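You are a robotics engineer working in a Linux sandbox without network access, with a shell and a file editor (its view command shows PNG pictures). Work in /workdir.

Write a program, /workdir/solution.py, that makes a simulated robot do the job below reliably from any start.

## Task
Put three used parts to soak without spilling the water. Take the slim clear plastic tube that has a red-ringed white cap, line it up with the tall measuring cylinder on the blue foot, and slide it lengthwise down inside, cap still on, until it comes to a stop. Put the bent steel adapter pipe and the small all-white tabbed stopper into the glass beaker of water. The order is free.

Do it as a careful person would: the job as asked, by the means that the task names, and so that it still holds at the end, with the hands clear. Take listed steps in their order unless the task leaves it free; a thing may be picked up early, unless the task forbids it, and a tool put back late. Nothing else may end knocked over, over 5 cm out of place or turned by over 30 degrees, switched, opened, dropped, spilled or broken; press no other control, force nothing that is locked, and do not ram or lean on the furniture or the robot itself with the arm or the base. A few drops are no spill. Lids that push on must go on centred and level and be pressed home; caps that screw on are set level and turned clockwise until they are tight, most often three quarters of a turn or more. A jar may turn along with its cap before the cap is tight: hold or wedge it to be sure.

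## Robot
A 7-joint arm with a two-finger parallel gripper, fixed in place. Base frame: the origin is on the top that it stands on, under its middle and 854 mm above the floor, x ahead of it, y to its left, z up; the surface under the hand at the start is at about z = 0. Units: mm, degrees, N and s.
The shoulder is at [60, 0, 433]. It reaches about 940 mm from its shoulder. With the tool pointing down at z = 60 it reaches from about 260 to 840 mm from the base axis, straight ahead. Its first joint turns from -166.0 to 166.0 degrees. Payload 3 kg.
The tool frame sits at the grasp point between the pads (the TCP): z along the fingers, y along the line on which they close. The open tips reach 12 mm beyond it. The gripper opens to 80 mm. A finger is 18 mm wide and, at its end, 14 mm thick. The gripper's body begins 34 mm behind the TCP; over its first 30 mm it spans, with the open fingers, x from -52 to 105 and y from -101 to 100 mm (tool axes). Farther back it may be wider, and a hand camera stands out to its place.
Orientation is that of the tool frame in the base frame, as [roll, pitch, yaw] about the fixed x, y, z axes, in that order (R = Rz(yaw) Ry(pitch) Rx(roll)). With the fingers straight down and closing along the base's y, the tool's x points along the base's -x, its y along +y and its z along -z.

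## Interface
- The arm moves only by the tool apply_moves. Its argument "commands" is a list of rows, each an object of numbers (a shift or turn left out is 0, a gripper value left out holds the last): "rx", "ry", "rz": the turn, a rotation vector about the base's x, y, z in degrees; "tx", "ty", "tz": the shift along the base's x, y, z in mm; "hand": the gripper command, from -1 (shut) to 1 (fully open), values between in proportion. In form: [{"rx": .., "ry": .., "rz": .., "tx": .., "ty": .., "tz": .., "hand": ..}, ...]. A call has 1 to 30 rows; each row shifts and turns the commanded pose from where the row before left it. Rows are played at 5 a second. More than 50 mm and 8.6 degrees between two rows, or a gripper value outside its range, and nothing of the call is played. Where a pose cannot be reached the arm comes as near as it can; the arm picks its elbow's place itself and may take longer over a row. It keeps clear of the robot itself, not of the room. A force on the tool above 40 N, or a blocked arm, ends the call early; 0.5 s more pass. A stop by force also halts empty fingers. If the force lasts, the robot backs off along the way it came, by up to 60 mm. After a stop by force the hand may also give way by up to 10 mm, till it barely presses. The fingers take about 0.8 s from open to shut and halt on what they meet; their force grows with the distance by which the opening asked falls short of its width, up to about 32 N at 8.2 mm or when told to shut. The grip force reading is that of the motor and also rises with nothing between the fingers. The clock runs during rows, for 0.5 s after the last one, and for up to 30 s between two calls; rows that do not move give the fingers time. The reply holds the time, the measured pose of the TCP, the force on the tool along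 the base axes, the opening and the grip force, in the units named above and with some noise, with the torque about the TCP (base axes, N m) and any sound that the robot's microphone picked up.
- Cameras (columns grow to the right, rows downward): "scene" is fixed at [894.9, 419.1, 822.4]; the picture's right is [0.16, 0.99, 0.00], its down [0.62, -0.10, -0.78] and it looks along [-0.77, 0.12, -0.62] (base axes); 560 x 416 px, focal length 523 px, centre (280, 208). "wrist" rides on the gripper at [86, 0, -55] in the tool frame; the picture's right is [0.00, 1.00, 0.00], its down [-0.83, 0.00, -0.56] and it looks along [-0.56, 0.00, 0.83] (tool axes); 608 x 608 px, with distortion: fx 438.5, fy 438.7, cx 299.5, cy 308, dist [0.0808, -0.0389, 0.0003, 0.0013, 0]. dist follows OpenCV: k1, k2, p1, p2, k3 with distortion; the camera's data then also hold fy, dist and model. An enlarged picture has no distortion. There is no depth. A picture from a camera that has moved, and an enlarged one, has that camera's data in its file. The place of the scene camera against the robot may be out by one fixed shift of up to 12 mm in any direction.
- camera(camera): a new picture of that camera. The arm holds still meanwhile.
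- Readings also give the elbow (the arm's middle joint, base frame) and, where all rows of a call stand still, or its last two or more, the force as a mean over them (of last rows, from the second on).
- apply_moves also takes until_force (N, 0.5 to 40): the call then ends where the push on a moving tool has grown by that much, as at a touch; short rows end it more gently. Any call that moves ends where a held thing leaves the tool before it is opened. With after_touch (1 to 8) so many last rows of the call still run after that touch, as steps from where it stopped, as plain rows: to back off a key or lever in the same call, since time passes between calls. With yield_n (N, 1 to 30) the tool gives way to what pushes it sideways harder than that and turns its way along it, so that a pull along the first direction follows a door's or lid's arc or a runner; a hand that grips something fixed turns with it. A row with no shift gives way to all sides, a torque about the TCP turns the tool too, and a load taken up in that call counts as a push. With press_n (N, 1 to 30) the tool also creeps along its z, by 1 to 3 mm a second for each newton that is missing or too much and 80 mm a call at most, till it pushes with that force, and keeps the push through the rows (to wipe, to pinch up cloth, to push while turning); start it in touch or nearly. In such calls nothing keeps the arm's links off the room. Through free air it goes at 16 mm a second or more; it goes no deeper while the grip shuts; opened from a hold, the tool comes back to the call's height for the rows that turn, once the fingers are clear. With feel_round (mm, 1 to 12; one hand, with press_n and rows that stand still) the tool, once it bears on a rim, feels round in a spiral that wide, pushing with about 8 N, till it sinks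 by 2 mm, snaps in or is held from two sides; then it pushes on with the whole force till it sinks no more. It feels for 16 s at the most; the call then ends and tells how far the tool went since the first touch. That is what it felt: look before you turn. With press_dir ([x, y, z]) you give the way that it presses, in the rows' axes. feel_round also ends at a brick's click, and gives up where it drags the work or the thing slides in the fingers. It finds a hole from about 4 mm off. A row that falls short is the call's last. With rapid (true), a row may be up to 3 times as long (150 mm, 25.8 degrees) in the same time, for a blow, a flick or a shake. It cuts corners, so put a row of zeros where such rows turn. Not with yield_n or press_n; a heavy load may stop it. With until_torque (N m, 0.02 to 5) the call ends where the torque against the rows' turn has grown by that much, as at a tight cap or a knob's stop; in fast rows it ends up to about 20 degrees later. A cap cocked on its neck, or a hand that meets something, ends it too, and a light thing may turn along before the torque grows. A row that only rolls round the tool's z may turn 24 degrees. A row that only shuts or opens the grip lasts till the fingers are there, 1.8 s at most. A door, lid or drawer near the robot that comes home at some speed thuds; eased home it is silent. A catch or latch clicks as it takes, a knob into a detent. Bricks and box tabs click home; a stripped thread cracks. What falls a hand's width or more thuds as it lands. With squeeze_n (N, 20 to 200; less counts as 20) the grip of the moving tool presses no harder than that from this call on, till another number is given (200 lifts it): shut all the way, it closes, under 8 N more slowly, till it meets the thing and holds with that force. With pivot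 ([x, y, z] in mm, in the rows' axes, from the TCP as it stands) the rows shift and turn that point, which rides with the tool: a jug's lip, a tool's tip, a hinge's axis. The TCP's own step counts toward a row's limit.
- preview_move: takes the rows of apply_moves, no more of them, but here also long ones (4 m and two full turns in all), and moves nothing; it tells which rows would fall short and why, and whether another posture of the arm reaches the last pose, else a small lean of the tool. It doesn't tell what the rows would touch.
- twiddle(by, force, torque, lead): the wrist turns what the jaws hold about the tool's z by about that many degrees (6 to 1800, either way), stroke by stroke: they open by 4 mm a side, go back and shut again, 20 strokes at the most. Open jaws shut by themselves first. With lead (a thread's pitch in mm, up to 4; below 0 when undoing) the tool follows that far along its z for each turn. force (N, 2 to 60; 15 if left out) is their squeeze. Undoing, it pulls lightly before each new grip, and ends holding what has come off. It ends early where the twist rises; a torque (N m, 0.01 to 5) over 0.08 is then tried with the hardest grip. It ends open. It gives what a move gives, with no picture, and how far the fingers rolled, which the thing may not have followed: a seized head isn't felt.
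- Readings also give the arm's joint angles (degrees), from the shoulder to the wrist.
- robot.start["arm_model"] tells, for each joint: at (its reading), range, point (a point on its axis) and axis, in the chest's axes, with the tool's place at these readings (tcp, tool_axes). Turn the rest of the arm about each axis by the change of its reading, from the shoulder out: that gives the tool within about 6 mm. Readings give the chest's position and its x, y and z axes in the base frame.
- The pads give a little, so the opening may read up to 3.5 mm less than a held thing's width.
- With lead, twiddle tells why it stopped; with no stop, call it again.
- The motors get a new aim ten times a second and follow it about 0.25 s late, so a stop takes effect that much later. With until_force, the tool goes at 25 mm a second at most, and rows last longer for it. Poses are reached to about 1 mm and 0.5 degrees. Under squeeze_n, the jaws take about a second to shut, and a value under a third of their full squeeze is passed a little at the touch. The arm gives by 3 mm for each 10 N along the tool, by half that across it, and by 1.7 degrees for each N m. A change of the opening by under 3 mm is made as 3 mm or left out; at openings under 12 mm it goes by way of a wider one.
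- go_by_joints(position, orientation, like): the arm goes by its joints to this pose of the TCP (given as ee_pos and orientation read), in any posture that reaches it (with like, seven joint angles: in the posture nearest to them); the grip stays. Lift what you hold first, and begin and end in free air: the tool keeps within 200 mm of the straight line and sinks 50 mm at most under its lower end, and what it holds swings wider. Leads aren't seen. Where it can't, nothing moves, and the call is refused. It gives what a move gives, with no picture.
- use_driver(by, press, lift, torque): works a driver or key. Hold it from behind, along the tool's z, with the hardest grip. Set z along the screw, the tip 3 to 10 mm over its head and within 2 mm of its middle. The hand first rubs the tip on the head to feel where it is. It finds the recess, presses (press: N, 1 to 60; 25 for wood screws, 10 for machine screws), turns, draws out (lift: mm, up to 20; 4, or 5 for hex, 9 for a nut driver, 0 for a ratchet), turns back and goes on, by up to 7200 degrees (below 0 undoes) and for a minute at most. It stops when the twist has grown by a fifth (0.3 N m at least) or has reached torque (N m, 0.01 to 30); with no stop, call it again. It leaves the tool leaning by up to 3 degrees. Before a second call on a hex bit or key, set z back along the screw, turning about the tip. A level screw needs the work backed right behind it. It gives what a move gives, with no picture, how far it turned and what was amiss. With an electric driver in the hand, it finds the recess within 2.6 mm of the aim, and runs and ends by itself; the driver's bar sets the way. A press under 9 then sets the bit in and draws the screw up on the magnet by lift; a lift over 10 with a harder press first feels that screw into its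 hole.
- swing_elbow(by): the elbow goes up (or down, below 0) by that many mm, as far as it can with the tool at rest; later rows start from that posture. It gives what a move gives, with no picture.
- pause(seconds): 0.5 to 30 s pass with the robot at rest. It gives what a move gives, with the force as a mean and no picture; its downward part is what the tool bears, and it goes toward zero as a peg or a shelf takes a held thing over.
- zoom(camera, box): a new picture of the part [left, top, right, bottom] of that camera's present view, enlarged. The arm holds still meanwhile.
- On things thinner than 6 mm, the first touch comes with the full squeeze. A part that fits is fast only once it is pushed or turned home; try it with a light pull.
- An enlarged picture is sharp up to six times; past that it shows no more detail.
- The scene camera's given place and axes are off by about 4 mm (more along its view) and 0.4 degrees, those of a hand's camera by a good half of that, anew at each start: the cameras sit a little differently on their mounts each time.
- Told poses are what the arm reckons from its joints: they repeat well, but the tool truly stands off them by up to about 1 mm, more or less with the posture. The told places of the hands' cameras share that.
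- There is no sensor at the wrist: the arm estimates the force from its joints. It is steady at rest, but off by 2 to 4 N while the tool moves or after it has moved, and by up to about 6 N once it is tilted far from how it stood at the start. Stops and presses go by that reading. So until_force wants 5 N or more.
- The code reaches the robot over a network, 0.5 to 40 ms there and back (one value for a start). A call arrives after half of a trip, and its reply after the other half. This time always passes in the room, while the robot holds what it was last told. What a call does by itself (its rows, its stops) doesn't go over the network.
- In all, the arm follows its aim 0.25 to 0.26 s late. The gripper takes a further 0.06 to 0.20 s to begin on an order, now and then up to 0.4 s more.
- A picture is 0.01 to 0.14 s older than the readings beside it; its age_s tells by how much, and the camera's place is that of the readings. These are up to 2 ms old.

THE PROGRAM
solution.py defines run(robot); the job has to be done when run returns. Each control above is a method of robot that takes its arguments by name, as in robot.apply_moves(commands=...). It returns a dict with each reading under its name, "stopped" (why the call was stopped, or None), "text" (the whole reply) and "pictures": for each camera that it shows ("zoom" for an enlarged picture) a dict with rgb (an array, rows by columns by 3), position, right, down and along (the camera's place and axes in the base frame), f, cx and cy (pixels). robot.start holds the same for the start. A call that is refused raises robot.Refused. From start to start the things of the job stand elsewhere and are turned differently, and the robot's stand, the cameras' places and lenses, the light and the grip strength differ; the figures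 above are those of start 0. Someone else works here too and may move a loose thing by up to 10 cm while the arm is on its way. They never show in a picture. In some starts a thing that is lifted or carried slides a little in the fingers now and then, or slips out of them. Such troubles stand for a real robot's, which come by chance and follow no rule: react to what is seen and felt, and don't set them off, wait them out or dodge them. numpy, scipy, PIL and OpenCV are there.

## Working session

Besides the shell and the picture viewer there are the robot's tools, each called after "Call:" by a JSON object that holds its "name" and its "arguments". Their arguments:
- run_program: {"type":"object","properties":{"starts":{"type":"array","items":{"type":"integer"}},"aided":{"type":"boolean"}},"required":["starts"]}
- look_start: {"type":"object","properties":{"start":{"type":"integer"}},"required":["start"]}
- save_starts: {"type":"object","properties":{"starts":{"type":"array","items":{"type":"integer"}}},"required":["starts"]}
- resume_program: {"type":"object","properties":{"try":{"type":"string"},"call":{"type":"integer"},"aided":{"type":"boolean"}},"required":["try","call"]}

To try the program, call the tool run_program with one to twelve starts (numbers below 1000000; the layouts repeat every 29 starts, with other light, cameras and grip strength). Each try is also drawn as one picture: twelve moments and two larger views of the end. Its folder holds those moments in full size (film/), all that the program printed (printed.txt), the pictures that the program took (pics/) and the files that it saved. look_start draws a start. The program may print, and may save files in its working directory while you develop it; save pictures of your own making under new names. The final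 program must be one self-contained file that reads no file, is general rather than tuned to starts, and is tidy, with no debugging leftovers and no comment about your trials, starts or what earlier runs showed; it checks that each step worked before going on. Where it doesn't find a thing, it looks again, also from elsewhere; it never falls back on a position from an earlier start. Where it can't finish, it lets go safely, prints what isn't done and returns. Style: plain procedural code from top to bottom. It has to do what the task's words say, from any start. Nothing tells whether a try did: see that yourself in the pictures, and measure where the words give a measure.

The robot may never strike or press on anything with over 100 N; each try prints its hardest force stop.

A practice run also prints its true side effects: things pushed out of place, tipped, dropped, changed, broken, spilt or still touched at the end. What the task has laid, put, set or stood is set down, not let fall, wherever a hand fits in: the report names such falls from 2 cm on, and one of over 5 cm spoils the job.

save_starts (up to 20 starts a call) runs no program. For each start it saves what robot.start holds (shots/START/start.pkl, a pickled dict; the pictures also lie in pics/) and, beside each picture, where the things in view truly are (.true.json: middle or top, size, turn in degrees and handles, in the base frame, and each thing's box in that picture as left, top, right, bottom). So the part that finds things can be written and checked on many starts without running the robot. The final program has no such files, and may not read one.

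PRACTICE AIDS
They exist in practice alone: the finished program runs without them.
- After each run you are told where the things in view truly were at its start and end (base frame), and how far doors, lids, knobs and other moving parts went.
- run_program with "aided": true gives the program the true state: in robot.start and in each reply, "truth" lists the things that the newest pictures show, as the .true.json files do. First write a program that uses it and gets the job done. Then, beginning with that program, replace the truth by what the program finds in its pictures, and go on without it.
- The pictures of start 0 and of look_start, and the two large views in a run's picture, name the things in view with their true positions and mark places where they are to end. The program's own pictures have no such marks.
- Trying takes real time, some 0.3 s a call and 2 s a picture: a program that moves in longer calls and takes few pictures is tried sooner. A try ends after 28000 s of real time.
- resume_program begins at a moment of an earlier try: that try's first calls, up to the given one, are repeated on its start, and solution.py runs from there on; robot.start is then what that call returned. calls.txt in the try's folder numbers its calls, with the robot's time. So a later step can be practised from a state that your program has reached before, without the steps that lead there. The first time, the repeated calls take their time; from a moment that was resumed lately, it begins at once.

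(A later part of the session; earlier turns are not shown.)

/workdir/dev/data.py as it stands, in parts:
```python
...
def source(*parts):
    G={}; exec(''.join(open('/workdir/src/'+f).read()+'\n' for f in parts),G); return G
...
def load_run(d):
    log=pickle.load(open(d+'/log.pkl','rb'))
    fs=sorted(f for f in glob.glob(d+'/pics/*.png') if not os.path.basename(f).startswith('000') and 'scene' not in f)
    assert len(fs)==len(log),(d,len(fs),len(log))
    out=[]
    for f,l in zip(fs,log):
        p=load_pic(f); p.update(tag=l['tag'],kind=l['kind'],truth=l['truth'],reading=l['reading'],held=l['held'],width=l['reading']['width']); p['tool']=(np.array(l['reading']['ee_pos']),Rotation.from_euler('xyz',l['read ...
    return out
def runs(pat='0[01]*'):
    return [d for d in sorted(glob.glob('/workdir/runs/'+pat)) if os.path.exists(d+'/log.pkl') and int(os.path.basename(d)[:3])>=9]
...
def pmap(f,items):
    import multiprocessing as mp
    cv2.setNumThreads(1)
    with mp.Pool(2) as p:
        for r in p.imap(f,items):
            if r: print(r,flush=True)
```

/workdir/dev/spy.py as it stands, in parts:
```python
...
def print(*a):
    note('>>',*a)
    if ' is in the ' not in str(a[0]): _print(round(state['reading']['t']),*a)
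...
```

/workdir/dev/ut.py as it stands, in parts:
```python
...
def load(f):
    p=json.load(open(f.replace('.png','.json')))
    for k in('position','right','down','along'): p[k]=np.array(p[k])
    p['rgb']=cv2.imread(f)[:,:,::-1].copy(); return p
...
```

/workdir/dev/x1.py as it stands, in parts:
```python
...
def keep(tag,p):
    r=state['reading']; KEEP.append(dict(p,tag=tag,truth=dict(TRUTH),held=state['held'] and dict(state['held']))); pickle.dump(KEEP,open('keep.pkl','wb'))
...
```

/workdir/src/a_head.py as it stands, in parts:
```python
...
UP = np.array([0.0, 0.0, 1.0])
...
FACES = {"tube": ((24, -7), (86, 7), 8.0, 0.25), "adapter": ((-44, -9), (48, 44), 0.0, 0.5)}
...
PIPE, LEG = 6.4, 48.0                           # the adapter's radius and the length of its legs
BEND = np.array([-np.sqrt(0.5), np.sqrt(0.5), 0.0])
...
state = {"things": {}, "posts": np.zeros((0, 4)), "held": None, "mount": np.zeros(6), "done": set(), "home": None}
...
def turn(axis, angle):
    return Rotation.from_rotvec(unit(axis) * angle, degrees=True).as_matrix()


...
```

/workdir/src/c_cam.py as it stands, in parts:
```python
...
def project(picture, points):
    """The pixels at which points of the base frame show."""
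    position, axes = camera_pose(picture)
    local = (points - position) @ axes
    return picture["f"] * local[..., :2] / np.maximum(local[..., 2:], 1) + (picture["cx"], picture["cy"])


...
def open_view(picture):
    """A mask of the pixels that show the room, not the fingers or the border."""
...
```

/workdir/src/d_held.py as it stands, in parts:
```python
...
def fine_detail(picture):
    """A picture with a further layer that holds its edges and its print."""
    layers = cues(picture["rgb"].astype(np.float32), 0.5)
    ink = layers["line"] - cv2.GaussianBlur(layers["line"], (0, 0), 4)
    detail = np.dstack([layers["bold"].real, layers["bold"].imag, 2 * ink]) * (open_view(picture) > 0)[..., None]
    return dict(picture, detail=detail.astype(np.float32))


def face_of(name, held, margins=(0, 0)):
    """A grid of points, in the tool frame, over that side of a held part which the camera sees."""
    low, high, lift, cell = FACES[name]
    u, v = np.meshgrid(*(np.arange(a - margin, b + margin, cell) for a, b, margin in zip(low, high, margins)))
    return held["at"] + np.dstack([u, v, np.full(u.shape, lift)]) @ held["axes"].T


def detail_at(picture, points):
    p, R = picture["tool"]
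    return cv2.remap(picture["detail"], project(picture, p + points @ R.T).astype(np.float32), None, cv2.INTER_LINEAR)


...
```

View /tmp/m.png

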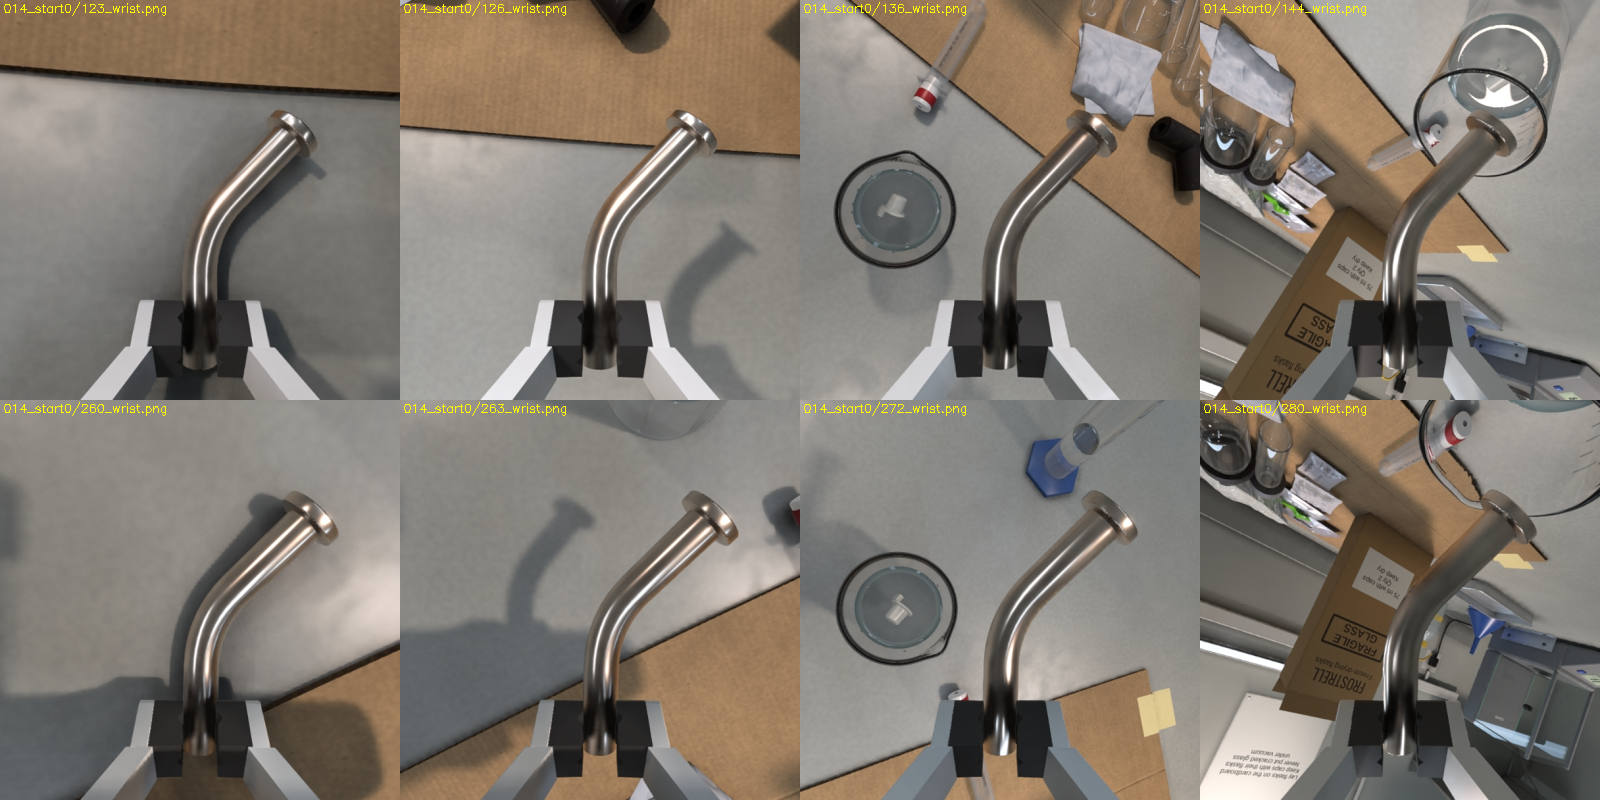

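```bash
cd /workdir; cat dev/e_held.py; cat dev/tagged.py; cat dev/base.py; ls runs; python3 - <<'E'
import pickle,glob,collections
for f in sorted(glob.glob('runs/*/keep.pkl')+glob.glob('runs/*/log.pkl')):
    d=pickle.load(open(f,'rb'))
    try: print(f,len(d),collections.Counter([ (x['tag'] if isinstance(x,dict) else x[0]) for x in d if 'adapter' in str((x['tag'] if isinstance(x,dict) else x[0]))]))
    except Exception as e: print(f,type(d),e)
E
```

```text
import sys; sys.path.insert(0,'/workdir/dev')
from data import *
G=source('a_head.py','b_arm.py','c_cam.py','d_cal.py','d_match.py','d_held.py')
name=sys.argv[1]
def f(d):
    al=pickle.load(open(d+'/keep.pkl','rb')); t=time.time(); G['calibrate']([p for p in al if p['tag']=='survey']); out=d[-2:]
    ref=[p for p in al if p['tag']=='ref '+name]
    if not ref: return
    ref=ref[0]; H=ref['held']; looks=G['note_looks'](name,H,G['edges_of'](ref)); P,R=ref['tool']; c0=H['axes'].T@(R.T@(ref['truth'][name]['centre']-P)-H['at'])
    for p in al:
        if p['tag']=='held '+name:
            P,R=p['tool']; c=np.array(p['truth'][name]['centre'])
            t=time.time(); s,tilt,drop,h=G['track'](name,H,looks,G['edges_of'](p))
            other=max(x[0] for x in G['state']['dbg'] if abs(x[1]-tilt)>12)
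            out+=f" |{s:.2f}/{other:.2f}"
            if name=='tube':
                k=np.array(p['truth']['cap']['centre']); ax=R.T@(c-k)/np.linalg.norm(c-k); ring=R.T@(c-P)-65*ax; n=np.cross(ax,(0,1,0))
                e=lambda h,u:(h['at']+u*h['axes'][:,0]-ring-u*ax)
                out+=f" {e(h,0)@n:.1f} {e(h,105)@n:.1f}"
            else: out+=f" t{tilt:.0f} d{drop:.0f} e{np.linalg.norm(h['at']+h['axes']@c0-R.T@(c-P)):.0f}"
    return out
pmap(f,sorted(glob.glob('/workdir/runs/012*')))
import sys; sys.path.insert(0,'/workdir/dev')
import pickle,glob,os,subprocess
out,cols,size,pat,tag,kind=sys.argv[1:7]; idx=int(sys.argv[7]) if len(sys.argv)>7 else None
sel=[]
for d in sorted(glob.glob('/workdir/runs/'+pat)):
    if not os.path.exists(d+'/log.pkl') or int(os.path.basename(d)[:3])<9: continue
    log=pickle.load(open(d+'/log.pkl','rb'))
    fs=sorted(f for f in glob.glob(d+'/pics/*.png') if not os.path.basename(f).startswith('000') and 'scene' not in f)
    m=[f for f,l in zip(fs,log) if l['tag']==tag and l['kind']==kind]
    if idx is None: sel+=m
    elif m: sel.append(m[idx] if -len(m)<=idx<len(m) else m[-1])
subprocess.run(['python3','/workdir/dev/mont.py',out,cols,size]+sel)
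print(len(sel))
import numpy as np, cv2, pickle, json
from scipy.spatial.transform import Rotation as Rot
def unit(v):
    v=np.asarray(v,float); return v/np.linalg.norm(v)
def pose(r):
    return np.array(r['ee_pos'],float), Rot.from_euler('xyz',r['orientation'],degrees=True).as_matrix()
class S: pass
def rows_to(p0,R0,p1,R1,step=45,turn=8,hand=None):
    d=p1-p0; rv=np.degrees(Rot.from_matrix(R1@R0.T).as_rotvec())
    n=max(1,int(np.ceil(max(np.linalg.norm(d)/step,np.linalg.norm(rv)/turn))))
    row=dict(zip(('tx','ty','tz','rx','ry','rz'),map(float,np.r_[d,rv]/n)))
    if hand is not None: row['hand']=hand
    return [dict(row) for _ in range(n)]
def go(robot,p,R=None,step=45,turn=8,hand=None,**kw):
    p0,R0=pose(S.r)
    if R is None: R=R0
    rows=rows_to(p0,R0,np.array(p,float),R,step,turn,hand)
    for i in range(0,len(rows),30):
        S.r=robot.apply_moves(commands=rows[i:i+30],**kw)
        if S.r['stopped']: print('STOP',S.r['stopped']); break
    return S.r
def frame(z,x):
    z=unit(z); x=np.asarray(x,float); x=unit(x-z*(x@z)); return np.c_[x,np.cross(z,x),z]
CAM=np.array([86,0,-55.]); ALONG=unit([-.56,0,.83])
def view_pose(target,dist,az,lean=0):
    """camera at dist from target; looks down, leaning by lean deg toward azimuth az (tool x points to -az)"""
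    h=np.array([np.cos(az),np.sin(az),0]); t=np.radians(lean-34)
    z=h*np.sin(t)+np.array([0,0,-1])*np.cos(t)
    R=frame(z,-h*np.cos(t)+np.array([0,0,-1])*np.sin(t))
    return np.array(target)-R@(ALONG*dist)-R@CAM,R
def proj(pic,P):
    d=np.asarray(P,float)-pic['position']
    x=d@pic['right']/(d@pic['along']); y=d@pic['down']/(d@pic['along'])
    if 'dist' in pic:
        k1,k2,p1,p2,k3=pic['dist']; r2=x*x+y*y; g=1+k1*r2+k2*r2*r2+k3*r2**3
        x,y=x*g+2*p1*x*y+p2*(r2+2*x*x),y*g+p1*(r2+2*y*y)+2*p2*x*y
    return np.stack([pic['cx']+pic['f']*x,pic['cy']+pic.get('fy',pic['f'])*y],-1)
def gj(robot,p,R,like=None):
    kw={} if like is None else {'like':list(map(float,like))}
    S.r=robot.go_by_joints(position=list(map(float,p)),orientation=list(map(float,Rot.from_matrix(R).as_euler('xyz',degrees=True))),**kw)
    return S.r
def grip(robot,w,**kw):
    S.r=robot.apply_moves(commands=[{'hand':max(-1,w/40-1)}]*2,**kw); return S.r
def say(tag):
    r=S.r; print(tag,'t',r['t'],r['ee_pos'],r['orientation'],'F',r['ft_force'],'w',r['width'],r['gripper_force'],r['joint angles'],r['stopped'],[l for l in r['text'].split('\n') if l.split(':')[0] not in r])
def tr(r,*names):
    for t in r.get('truth',[]):
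        if any(n in t['name'] for n in names): print('   truth',t['name'],t['centre'],t.get('yaw'),t.get('tilt'),t.get('foot_top_z'))
def zoom(robot,cam,pic,P,mm):
    u=proj(pic,P); h=max(20,mm*pic['f']/np.linalg.norm(np.array(P)-pic['position']))
    try: return robot.zoom(camera=cam,box=[float(u[0]-h),float(u[1]-h),float(u[0]+h),float(u[1]+h)])
    except robot.Refused as e: print('refused',e); return {}
Z=np.array([0,0,1.])
def rot(axis,deg): return Rot.from_rotvec(unit(axis)*np.radians(deg)).as_matrix()
002_start1
004_start4
005_start4
006_start14
007_start14
007_start24
008_start17
009_start0
009_start1
009_start17
009_start3
010_start35
010_start41
010_start44
010_start55
011_start100
011_start101
011_start103
011_start105
011_start106
011_start107
011_start108
011_start109
011_start110
011_start112
012_start0
012_start13
012_start21
012_start28
013_start112
013_start13
013_start28
013_start35
014_start0
runs/009_start0/log.pkl 35 Counter({'locate adapter': 2, 'held adapter': 2, 'arrived adapter': 2, 'confirm adapter': 1})
runs/009_start1/log.pkl 32 Counter({'locate adapter': 2, 'held adapter': 2, 'arrived adapter': 2, 'confirm adapter': 1})
runs/009_start17/log.pkl 38 Counter({'locate adapter': 2, 'held adapter': 2, 'arrived adapter': 2, 'confirm adapter': 1})
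runs/009_start3/log.pkl 32 Counter({'locate adapter': 2, 'held adapter': 2, 'arrived adapter': 2, 'confirm adapter': 1})
runs/010_start35/log.pkl 44 Counter({'locate adapter': 4, 'confirm adapter': 2, 'held adapter': 2, 'arrived adapter': 2})
runs/010_start41/log.pkl 35 Counter({'locate adapter': 4, 'confirm adapter': 2, 'held adapter': 2, 'arrived adapter': 2})
runs/010_start44/log.pkl 41 Counter({'locate adapter': 2, 'held adapter': 2, 'arrived adapter': 2, 'confirm adapter': 1})
runs/010_start55/log.pkl 35 Counter({'locate adapter': 4, 'confirm adapter': 2, 'held adapter': 2, 'arrived adapter': 2})
runs/011_start100/log.pkl 32 Counter({'locate adapter': 2, 'held adapter': 2, 'arrived adapter': 2, 'confirm adapter': 1})
runs/011_start101/log.pkl 32 Counter({'locate adapter': 2, 'held adapter': 2, 'arrived adapter': 2, 'confirm adapter': 1})
runs/011_start103/log.pkl 32 Counter({'locate adapter': 2, 'held adapter': 2, 'arrived adapter': 2, 'confirm adapter': 1})
runs/011_start105/log.pkl 32 Counter({'locate adapter': 2, 'held adapter': 2, 'arrived adapter': 2, 'confirm adapter': 1})
runs/011_start106/log.pkl 32 Counter({'locate adapter': 2, 'held adapter': 2, 'arrived adapter': 2, 'confirm adapter': 1})
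runs/011_start107/log.pkl 38 Counter({'locate adapter': 2, 'held adapter': 2, 'arrived adapter': 2, 'confirm adapter': 1})
runs/011_start108/log.pkl 32 Counter({'locate adapter': 2, 'held adapter': 2, 'arrived adapter': 2, 'confirm adapter': 1})
runs/011_start109/log.pkl 32 Counter({'locate adapter': 2, 'held adapter': 2, 'arrived adapter': 2, 'confirm adapter': 1})
runs/011_start110/log.pkl 32 Counter({'locate adapter': 2, 'held adapter': 2, 'arrived adapter': 2, 'confirm adapter': 1})
runs/011_start112/log.pkl 38 Counter({'locate adapter': 2, 'held adapter': 2, 'arrived adapter': 2, 'confirm adapter': 1})
runs/012_start0/keep.pkl 45 Counter({'held adapter': 12, 'ref adapter': 1, 'dropped adapter': 1, 'dropped adapter zoom': 1})
runs/012_start13/keep.pkl 53 Counter({'held adapter': 12, 'ref adapter': 1, 'dropped adapter': 1, 'dropped adapter zoom': 1})
runs/012_start21/keep.pkl 27 Counter()
runs/012_start28/keep.pkl 14 Counter()
```

```bash
cd /workdir; cat dev/data.py; python3 - <<'E'
import pickle,numpy as np
np.set_printoptions(precision=2,suppress=True)
d=pickle.load(open('runs/009_start0/log.pkl','rb'))
for x in d:
    if x['tag']=='held adapter': print({k:(v if k not in('rgb',) else '') for k,v in x.items()}); break
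d=pickle.load(open('runs/012_start0/keep.pkl','rb'))
for x in d:
    if x['tag']=='held adapter': print(list(x), x['truth'].get('adapter')); break
E
```

```text
import sys,glob,json,pickle,time,os,numpy as np,cv2
from scipy.spatial.transform import Rotation
np.set_printoptions(precision=2,suppress=True,linewidth=200)
def source(*parts):
    G={}; exec(''.join(open('/workdir/src/'+f).read()+'\n' for f in parts),G); return G
def load_pic(f):
    p=json.load(open(f.replace('.png','.json')))
    for k in('position','right','down','along'): p[k]=np.array(p[k],float)
    p['rgb']=cv2.imread(f)[:,:,::-1].copy(); p['file']=f
    if 'dist' in p:
        K=np.array([[p['f'],0,p['cx']],[0,p.get('fy',p['f']),p['cy']],[0,0,1]]); K2=K.copy(); K2[1,1]=p['f']
        p['rgb']=cv2.remap(p['rgb'],*cv2.initUndistortRectifyMap(K,np.array(p['dist'],float),None,K2,p['rgb'].shape[1::-1],cv2.CV_32FC1),cv2.INTER_CUBIC,borderMode=cv2.BORDER_REPLICATE)
    return p
def load_run(d):
    log=pickle.load(open(d+'/log.pkl','rb'))
    fs=sorted(f for f in glob.glob(d+'/pics/*.png') if not os.path.basename(f).startswith('000') and 'scene' not in f)
    assert len(fs)==len(log),(d,len(fs),len(log))
    out=[]
    for f,l in zip(fs,log):
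        p=load_pic(f); p.update(tag=l['tag'],kind=l['kind'],truth=l['truth'],reading=l['reading'],held=l['held'],width=l['reading']['width']); p['tool']=(np.array(l['reading']['ee_pos']),Rotation.from_euler('xyz',l['reading']['orientation'],degrees=True).as_matrix()); out.append(p)
    return out
def runs(pat='0[01]*'):
    return [d for d in sorted(glob.glob('/workdir/runs/'+pat)) if os.path.exists(d+'/log.pkl') and int(os.path.basename(d)[:3])>=9]
def true_thing(G,truth,n):
    t=truth.get(n)
    if not t: return None
    c=np.array(t['centre']); A=G['turn'](G['UP'],t['yaw']-180); UP=G['UP']
    if n in G['RIMS'] or n=='stopper': return {'at':G['at_height'](c,G['LEVELS'][n]),'axes':np.eye(3)}
    if n=='tube': return {'at':c+A@[0,65,0],'axes':G['frame'](UP,A@[0,-1.,0])}
    return {'at':G['at_height'](c+A@[17.4,-3.5,0],3),'axes':G['frame'](UP,A@[0,1.,0])}
def err(G,name,th,tr):
    a=lambda t:np.degrees(np.arctan2(t['axes'][1,0],t['axes'][0,0]))
    d=(th['at']-tr['at'])[:2]
    return f"{th['score']:.2f}[{d[0]:.1f},{d[1]:.1f}"+(f",{(a(th)-a(tr)+180)%360-180:.0f}d{'' if th['axes'][2,2]*tr['axes'][2,2]>0 else 'M'}" if name in('tube','adapter') else '')+']'
def pmap(f,items):
    import multiprocessing as mp
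    cv2.setNumThreads(1)
    with mp.Pool(2) as p:
        for r in p.imap(f,items):
            if r: print(r,flush=True)
{'kind': 'wrist', 'tag': 'held adapter', 'pos': [np.float64(234.1), np.float64(589.1), np.float64(449.5)], 'f': 438.5, 'truth': {'tube': {'name': 'plastic reservoir tube', 'centre': [366.0, 497.0, 9.0], 'size': [29.0, 21.0, 104.0], 'yaw': -135.0, 'tilt': 90, 'foot_top_z': [-5.0, 23.0]}, 'cylinder': {'name': 'measuring cylinder', 'centre': [296.0, 803.0, 121.0], 'size': [66.0, 57.0, 250.0], 'yaw': 74.0, 'tilt': 0, 'foot_top_z': [-4.0, 246.0]}, 'stopper': {'name': 'white tabbed stopper', 'centre': [233.0, 594.0, 31.0], 'size': [20.0, 20.0, 20.0], 'yaw': -137.0, 'tilt': 101, 'foot_top_z': [17.0, 46.0]}, 'beaker': {'name': 'lab beaker', 'centre': [233.0, 591.0, 44.0], 'size': [75.0, 71.0, 95.0], 'yaw': 155.0, 'tilt': 0, 'foot_top_z': [-4.0, 91.0]}, 'adapter': {'name': 'bent steel adapter', 'centre': [230.0, 605.0, 346.0], 'size': [48.0, 21.0, 89.0], 'yaw': -105.0, 'tilt': 96, 'foot_top_z': [328.0, 364.0]}, 'cap': {'name': 'red-ringed cap', 'centre': [325.0, 539.0, 9.0], 'size': [18.0, 18.0, 28.0], 'yaw': -135.0, 'tilt': 90, 'foot_top_z': [-2.0, 20.0]}}, 'reading': {'ee_pos': [202.0, 627.0, 361.1], 'orientation': [-159.6, -32.4, -27.6], 'width': 11.1, 't': 90.6}, 'held': {'name': 'adapter', 'at': array([22.56,  0.01, 30.72]), 'axes': array([[-0.77,  0.  ,  0.64],
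       [-0.  ,  1.  , -0.01],
       [-0.64, -0.01, -0.77]]), 'release': 19}}
['position', 'right', 'down', 'along', 'f', 'cx', 'cy', 'fy', 'dist', 'model', 'age_s', 'rgb', 'tool', 'width', 'tag', 'truth', 'held'] {'name': 'bent steel adapter', 'centre': [68.0, 359.0, 65.0], 'size': [48.0, 21.0, 89.0], 'yaw': -135.0, 'tilt': 91, 'foot_top_z': [50.0, 80.0]}
```

```bash
cd /workdir; cat > dev/e_ad.py <<'E'
import sys; sys.path.insert(0,'/workdir/dev')
from data import *
G=source('a_head.py','b_arm.py','c_cam.py','d_cal.py','d_match.py','d_held.py')
if len(sys.argv)>1: exec(open(sys.argv[1]).read(),G)
def cases(d):
    if os.path.exists(d+'/keep.pkl'):
        al=pickle.load(open(d+'/keep.pkl','rb')); ref=[p for p in al if p['tag']=='ref adapter']
        if not ref: return
        G['calibrate']([p for p in al if p['tag']=='survey']); ref=ref[0]
        return ref,ref['held'],[p for p in al if p['tag']=='held adapter']
    al=load_run(d); G['calibrate']([p for p in al if p['tag']=='survey' and p['kind']=='wrist']); h=[p for p in al if p['tag']=='held adapter']
    return h[0],h[0]['held'],h
def f(d):
    c=cases(d)
    if not c: return
    ref,H,ps=c; name='adapter'; out=d[-12:]
    looks=G['note_looks'](name,H,ref); P,R=ref['tool']; c0=H['axes'].T@(R.T@(ref['truth'][name]['centre']-P)-H['at'])
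    for i,p in enumerate(ps):
        P,R=p['tool']; c=R.T@(np.array(p['truth'][name]['centre'])-P)
        G['state']['dbg']=f'/tmp/ad_{d.split("/")[-1]}_{i:02d}.png'
        t=time.time(); h,s=G['track'](name,H,looks,p)
        out+=f" |{s:.2f} true{np.linalg.norm(H['at']+H['axes']@c0-c):.0f} e{np.linalg.norm(h['at']+h['axes']@c0-c):.0f} s{G['apart'](name,h,H):.0f}"
    return out+f' {time.time()-t:.1f}s'
pmap(f,runs()+sorted(glob.glob('/workdir/runs/012*')))
E
cat > /tmp/vA.py <<'E'
def track(name, held, looks, picture):
    picture, margins = fine_detail(picture), np.array([16.0, 2.5])
    def trial(tilt, drop):
        R = turn((0, 1, 0), tilt)
        there = {"at": R @ (held["at"] + drop * held["axes"][:, 2]), "axes": R @ held["axes"]}
        likeness = cv2.matchTemplate(detail_at(picture, face_of(name, there, margins)), looks, cv2.TM_CCORR)/(looks**2).sum()
        _, best, _, place = cv2.minMaxLoc(likeness)
        there["at"] += there["axes"][:, :2] @ (FACES[name][3] * np.array(place) - margins)
        return best - np.hypot(tilt, drop) / 500, tilt, drop, there
    best = trial(0, 0)
    if best[0] < 0.7:
        for tilts, drops, step in ((45, 16, (3, 2)), (3, 3, (1, 1)), (0.8, 0.8, (0.4, 0.4))):
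            changes = product(np.arange(-tilts, tilts + 0.1, step[0]), np.arange(-drops, drops + 0.1, step[1]))
            best = max([trial(best[1] + tilt, best[2] + drop) for tilt, drop in changes], key=lambda tried: tried[0])
    return best[3], best[0]
E
cat > /tmp/vB.py <<'E'
def adapter_edges(side):
    """Lines along the adapter's edges that show from one side."""
    s = np.arange(-LEG + 1, LEG - 5, 1.5)
    swept = np.clip(s / 40 + np.pi / 8, 0, np.pi / 4)
    way, normal = np.array([-np.cos(swept), np.sin(swept), 0 * s]).T, np.array([np.sin(swept), np.cos(swept), 0 * s]).T
    middle = (40 * np.tan(np.pi / 8), 40, 0) - 40 * normal + (s - 40 * (swept - np.pi / 8))[:, None] * way
    angle = np.radians(np.arange(-10, 191, 10))[:, None]
    flange = np.cos(angle) * normal[-1] + side * np.sin(angle) * UP
    end = np.cos(angle) * normal[0] + side * np.sin(angle) * UP
    return [middle + PIPE * normal, middle - PIPE * normal, FL[0] * BEND + 10.5 * flange, FL[1] * BEND + 10.5 * flange, (LEG,0,0) + PIPE * end]
FL=(44.5,48)
def note_looks(name,held,p): return None
def track(name, held, looks, picture):
    log = np.log(cv2.GaussianBlur(picture["rgb"].astype(np.float32), (0, 0), 1.0) + 10)
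    slope = (cv2.Sobel(log, -1, 1, 0) + 1j * cv2.Sobel(log, -1, 0, 1)) / 8
    slant, steep = (slope ** 2).mean(2), (np.abs(slope) ** 2).mean(2)
    e = slant/(steep+0.03**2)*(open_view(picture)>0)
    lines = adapter_edges(-np.sign(held['axes'][2,2]))
    pts=np.vstack([(l[1:]+l[:-1])/2 for l in lines]); tan=np.vstack([l[1:]-l[:-1] for l in lines])
    p,R=picture['tool']
    def place(v):
        T=Rotation.from_euler('yzx',v[:,[0,4,5]],degrees=True).as_matrix()
        return (T@(held['at']+v[:,1:4]@held['axes'].T)[...,None])[...,0], T@held['axes']
    def scores(v,field):
        at,ax=place(v)
        a=project(picture,p+(at[:,None]+pts@ax.transpose(0,2,1))@R.T).astype(np.float32); b=project(picture,p+(at[:,None]+(pts+tan)@ax.transpose(0,2,1))@R.T)
        d=(b-a)@[1,1j]; d=-(d/np.abs(d))**2
        f=cv2.remap(field,a,None,cv2.INTER_LINEAR)
        return (f[...,0]*d.real+f[...,1]*d.imag).mean(1)-np.linalg.norm(v/[500,300,60,200,100,300],axis=1)
    E=np.dstack([e.real,e.imag]).astype(np.float32)
    v=np.array(list(product(range(-45,46,3),np.arange(-16,17,2),(0,),np.arange(-12,13,2),(0,),(0,))),float)
    s=scores(v,cv2.GaussianBlur(E,(0,0),2.5))
    v=v[np.argsort(-s)[:40]]; rng=np.random.default_rng(0); F=cv2.GaussianBlur(E,(0,0),1.0)
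    for k in (1,1,.7,.7,.5,.5,.3,.3):
        w=v[:,None]+k*rng.normal(size=(40,60,6))*[2,1.2,.6,1.2,.7,2]; w[:,0]=v
        s=scores(w.reshape(-1,6),F).reshape(40,60); v=w[np.arange(40),s.argmax(1)]; s=s.max(1)
    at,ax=place(v[[s.argmax()]])
    im=picture['rgb'][:,:,::-1].copy()
    for q in project(picture,p+(at[0]+pts@ax[0].T)@R.T): cv2.circle(im,(int(q[0]),int(q[1])),1,(0,255,0),-1)
    cv2.putText(im,str(v[s.argmax()].round(1)),(5,590),0,.6,(0,255,255),2); cv2.imwrite(state['dbg'],im)
    return {'at':at[0],'axes':ax[0]},s.max()
E
python3 dev/e_ad.py; echo; python3 dev/e_ad.py /tmp/vA.py; echo; python3 dev/e_ad.py /tmp/vB.py
```

```text
s/009_start0 |0.77 true0 e0 s0 |0.29 true1 e1 s1 3.0s
s/009_start1 |0.78 true0 e0 s0 |0.35 true0 e1 s1 3.1s
/009_start17 |0.70 true0 e0 s0 |0.22 true1 e17 s18 3.3s
s/009_start3 |0.71 true0 e0 s0 |0.30 true1 e2 s1 2.8s
/010_start35 |0.80 true0 e0 s0 |0.32 true1 e1 s2 3.1s
/010_start41 |0.81 true0 e0 s0 |0.36 true0 e3 s4 3.1s
/010_start44 |0.71 true0 e0 s0 |0.27 true2 e2 s2 3.1s
/010_start55 |0.54 true0 e0 s0 |0.17 true1 e1 s1 3.1s
011_start100 |0.93 true0 e0 s0 |0.23 true1 e2 s3 3.1s
011_start101 |0.69 true0 e0 s0 |0.26 true0 e2 s2 3.1s
011_start103 |0.76 true0 e0 s0 |0.35 true1 e20 s27 3.2s
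011_start105 |0.76 true0 e0 s0 |0.21 true1 e2 s2 3.2s
011_start106 |0.74 true0 e0 s0 |0.21 true1 e7 s8 3.0s
011_start107 |0.75 true0 e0 s0 |0.15 true1 e2 s2 3.0s
011_start108 |0.70 true0 e0 s0 |0.19 true1 e6 s7 3.0s
011_start109 |0.72 true0 e0 s0 |0.18 true3 e5 s4 3.0s
011_start110 |0.77 true0 e0 s0 |0.31 true1 e2 s1 2.8s
011_start112 |0.74 true0 e0 s0 |0.15 true2 e3 s2 3.2s
s/012_start0 |0.77 true0 e1 s1 |0.57 true0 e2 s3 |0.53 true0 e3 s4 |0.75 true4 e2 s7 |0.58 true3 e3 s7 |0.52 true4 e3 s9 |0.68 true9 e1 s14 |0.56 true8 e6 s15 |0.51 true9 e6 s17 |0.44 true12 e7 s24 |0.39 true12 e8 s24 |0.47 true12 e5 s29 3.1s
/012_start13 |0.72 true1 e1 s2 |0.62 true0 e1 s1 |0.46 true0 e2 s2 |0.62 true3 e2 s5 |0.59 true3 e3 s8 |0.48 true3 e1 s5 |0.60 true8 e1 s14 |0.51 true7 e2 s15 |0.47 true7 e6 s17 |0.41 true10 e5 s23 |0.37 true11 e4 s23 |0.32 true11 e5 s26 3.2s

s/009_start0 |1.00 true0 e0 s0 |0.31 true1 e1 s1 2.9s
s/009_start1 |1.00 true0 e0 s0 |0.39 true0 e1 s1 3.0s
/009_start17 |1.00 true0 e0 s0 |0.36 true1 e9 s21 3.3s
s/009_start3 |1.00 true0 e0 s0 |0.29 true1 e2 s1 3.2s
/010_start35 |1.00 true0 e0 s0 |0.25 true1 e1 s2 3.1s
/010_start41 |1.00 true0 e0 s0 |0.31 true0 e2 s2 3.1s
/010_start44 |1.00 true0 e0 s0 |0.28 true2 e2 s2 3.3s
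/010_start55 |1.00 true0 e0 s0 |0.35 true1 e1 s1 3.5s
011_start100 |1.00 true0 e0 s0 |0.30 true1 e7 s7 3.2s
011_start101 |1.00 true0 e0 s0 |0.28 true0 e2 s2 3.2s
011_start103 |1.00 true0 e0 s0 |0.35 true1 e23 s32 3.2s
011_start105 |1.00 true0 e0 s0 |0.35 true1 e12 s21 3.3s
011_start106 |1.00 true0 e0 s0 |0.29 true1 e23 s28 3.1s
011_start107 |1.00 true0 e0 s0 |0.20 true1 e2 s2 3.3s
011_start108 |1.00 true0 e0 s0 |0.35 true1 e15 s20 3.3s
011_start109 |1.00 true0 e0 s0 |0.36 true3 e41 s68 3.2s
011_start110 |1.00 true0 e0 s0 |0.25 true1 e2 s1 3.3s
011_start112 |1.00 true0 e0 s0 |0.20 true2 e3 s3 3.3s
s/012_start0 |0.91 true0 e1 s1 |0.70 true0 e2 s3 |0.61 true0 e7 s8 |0.72 true4 e3 s1 |0.65 true3 e3 s7 |0.60 true4 e23 s28 |0.75 true9 e2 s13 |0.60 true8 e5 s15 |0.57 true9 e18 s21 |0.32 true12 e8 s24 |0.31 true12 e37 s40 |0.41 true12 e6 s25 3.3s
/012_start13 |0.88 true1 e1 s1 |0.72 true0 e0 s0 |0.66 true0 e4 s4 |0.75 true3 e2 s5 |0.66 true3 e1 s7 |0.68 true3 e3 s4 |0.61 true8 e2 s14 |0.56 true7 e1 s14 |0.60 true7 e2 s12 |0.32 true10 e5 s23 |0.33 true11 e6 s22 |0.27 true11 e6 s25 3.3s

s/009_start0 |0.42 true0 e1 s3 |0.43 true1 e3 s3 0.7s
s/009_start1 |0.34 true0 e2 s3 |0.37 true0 e2 s3 0.7s
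/009_start17 |0.27 true0 e3 s3 |0.25 true1 e3 s4 0.7s
s/009_start3 |0.37 true0 e4 s6 |0.39 true1 e4 s8 0.7s
/010_start35 |0.42 true0 e4 s7 |0.30 true1 e2 s3 0.7s
/010_start41 |0.45 true0 e1 s3 |0.39 true0 e3 s5 0.7s
/010_start44 |0.39 true0 e3 s5 |0.37 true2 e4 s5 0.6s
/010_start55 |0.29 true0 e5 s8 |0.38 true1 e5 s6 0.7s
011_start100 |0.45 true0 e3 s3 |0.39 true1 e2 s2 0.8s
011_start101 |0.44 true0 e6 s7 |0.34 true0 e5 s7 0.7s
011_start103 |0.42 true0 e1 s2 |0.42 true1 e1 s3 0.7s
011_start105 |0.43 true0 e2 s3 |0.41 true1 e3 s3 0.7s
011_start106 |0.45 true0 e2 s2 |0.42 true1 e2 s1 0.7s
011_start107 |0.38 true0 e3 s5 |0.36 true1 e5 s6 0.7s
011_start108 |0.39 true0 e3 s4 |0.41 true1 e2 s4 0.7s
011_start109 |0.42 true0 e3 s4 |0.42 true3 e2 s6 0.7s
011_start110 |0.44 true0 e2 s4 |0.29 true1 e3 s4 0.6s
011_start112 |0.36 true0 e3 s5 |0.39 true2 e4 s5 0.7s
s/012_start0 |0.40 true0 e0 s1 |0.44 true0 e0 s2 |0.47 true0 e1 s2 |0.40 true4 e1 s8 |0.44 true3 e1 s9 |0.47 true4 e1 s9 |0.41 true9 e1 s17 |0.48 true8 e1 s17 |0.47 true9 e2 s18 |0.38 true12 e2 s31 |0.38 true12 e2 s32 |0.36 true12 e2 s30 0.7s
/012_start13 |0.43 true1 e2 s4 |0.46 true0 e2 s3 |0.42 true0 e1 s3 |0.42 true3 e3 s5 |0.45 true3 e2 s6 |0.41 true3 e1 s7 |0.44 true8 e2 s14 |0.43 true7 e2 s14 |0.40 true7 e1 s14 |0.28 true10 e2 s29 |0.33 true11 e2 s29 |0.33 true11 e1 s27 0.7s
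```

```bash
cd /workdir; python3 - <<'E'
import cv2,numpy as np
fs=['009_start0_00','009_start0_01','009_start17_01','010_start55_00','011_start101_00','011_start107_01','012_start0_02','012_start13_10']
ims=[cv2.resize(cv2.imread(f'/tmp/ad_{f}.png')[90:608,150:560],None,fx=1,fy=1) for f in fs]
cv2.imwrite('/tmp/m.png',np.vstack([np.hstack(ims[:4]),np.hstack(ims[4:])]))
E
```

```text
(no output)
```

View /tmp/m.png

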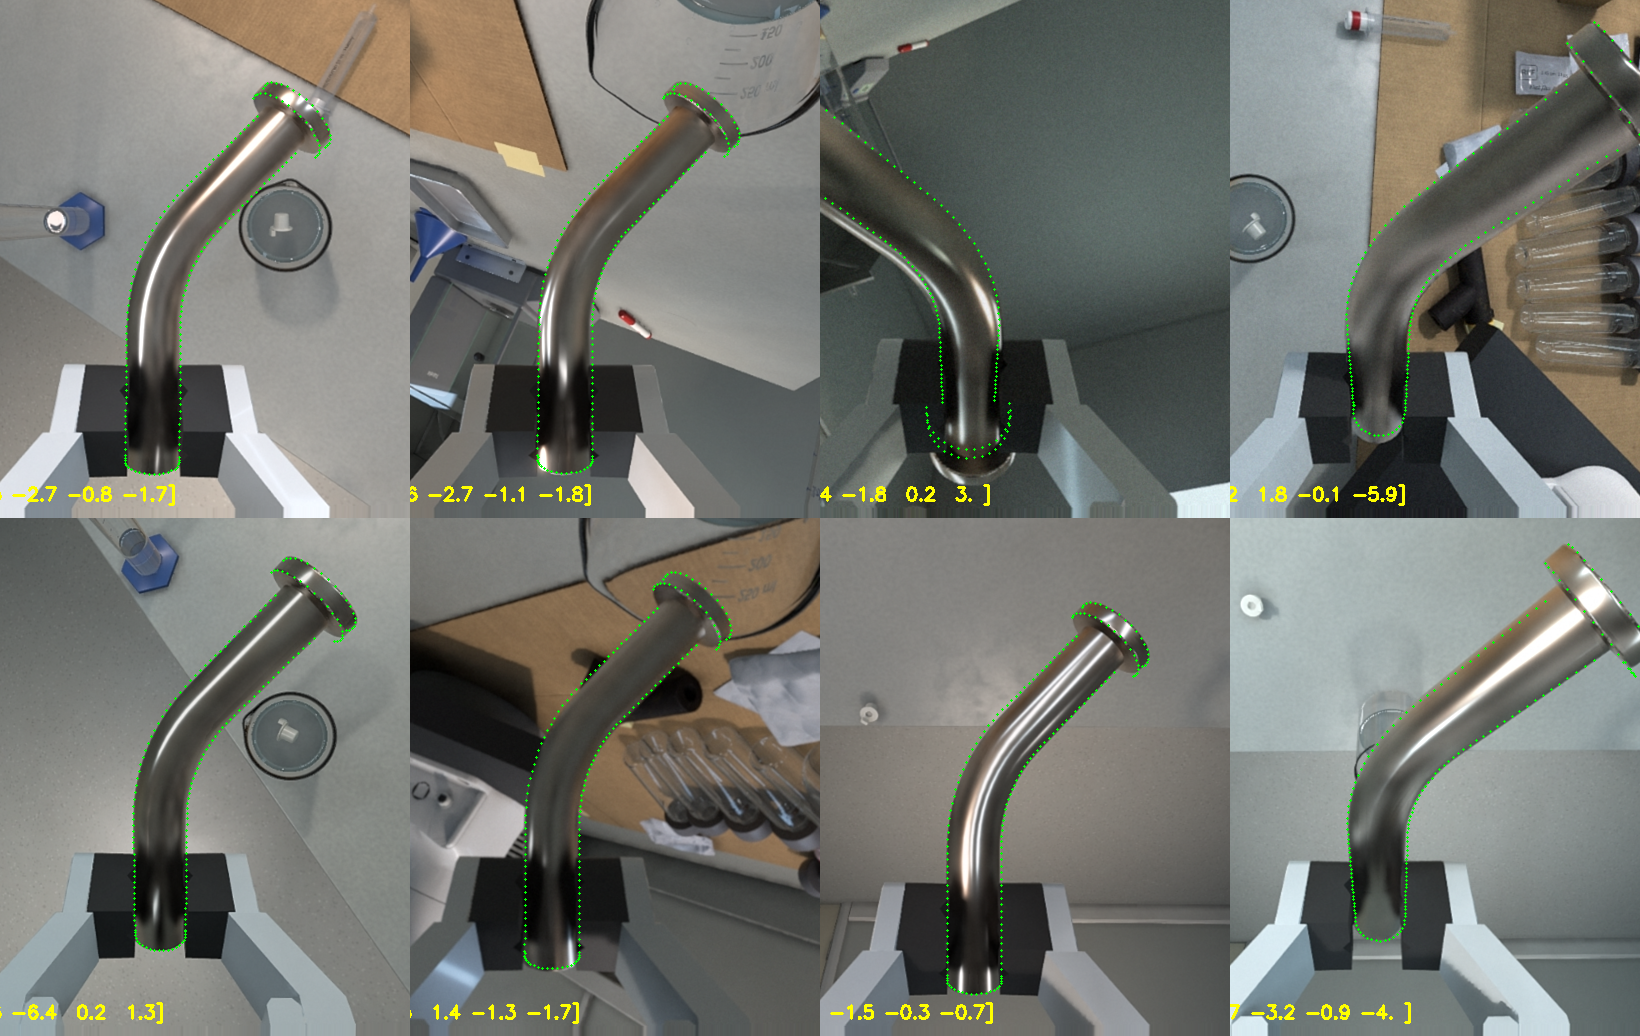

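```bash
cd /workdir; cat > /tmp/lk.py <<'E'
import sys; sys.path.insert(0,'/workdir/dev')
from data import *
G=source('a_head.py','b_arm.py','c_cam.py','d_cal.py','d_match.py','d_held.py')
ims=[]
for d in runs()[::5]:
    al=load_run(d)
    for p in [p for p in al if p['tag']=='held tube'][:2]: ims.append(p['rgb'][:,204:404,::-1])
cv2.imwrite('/tmp/m.png',cv2.resize(np.hstack(ims),None,fx=1.2,fy=1.2))
E
python3 /tmp/lk.py
```

```text
(no output)
```

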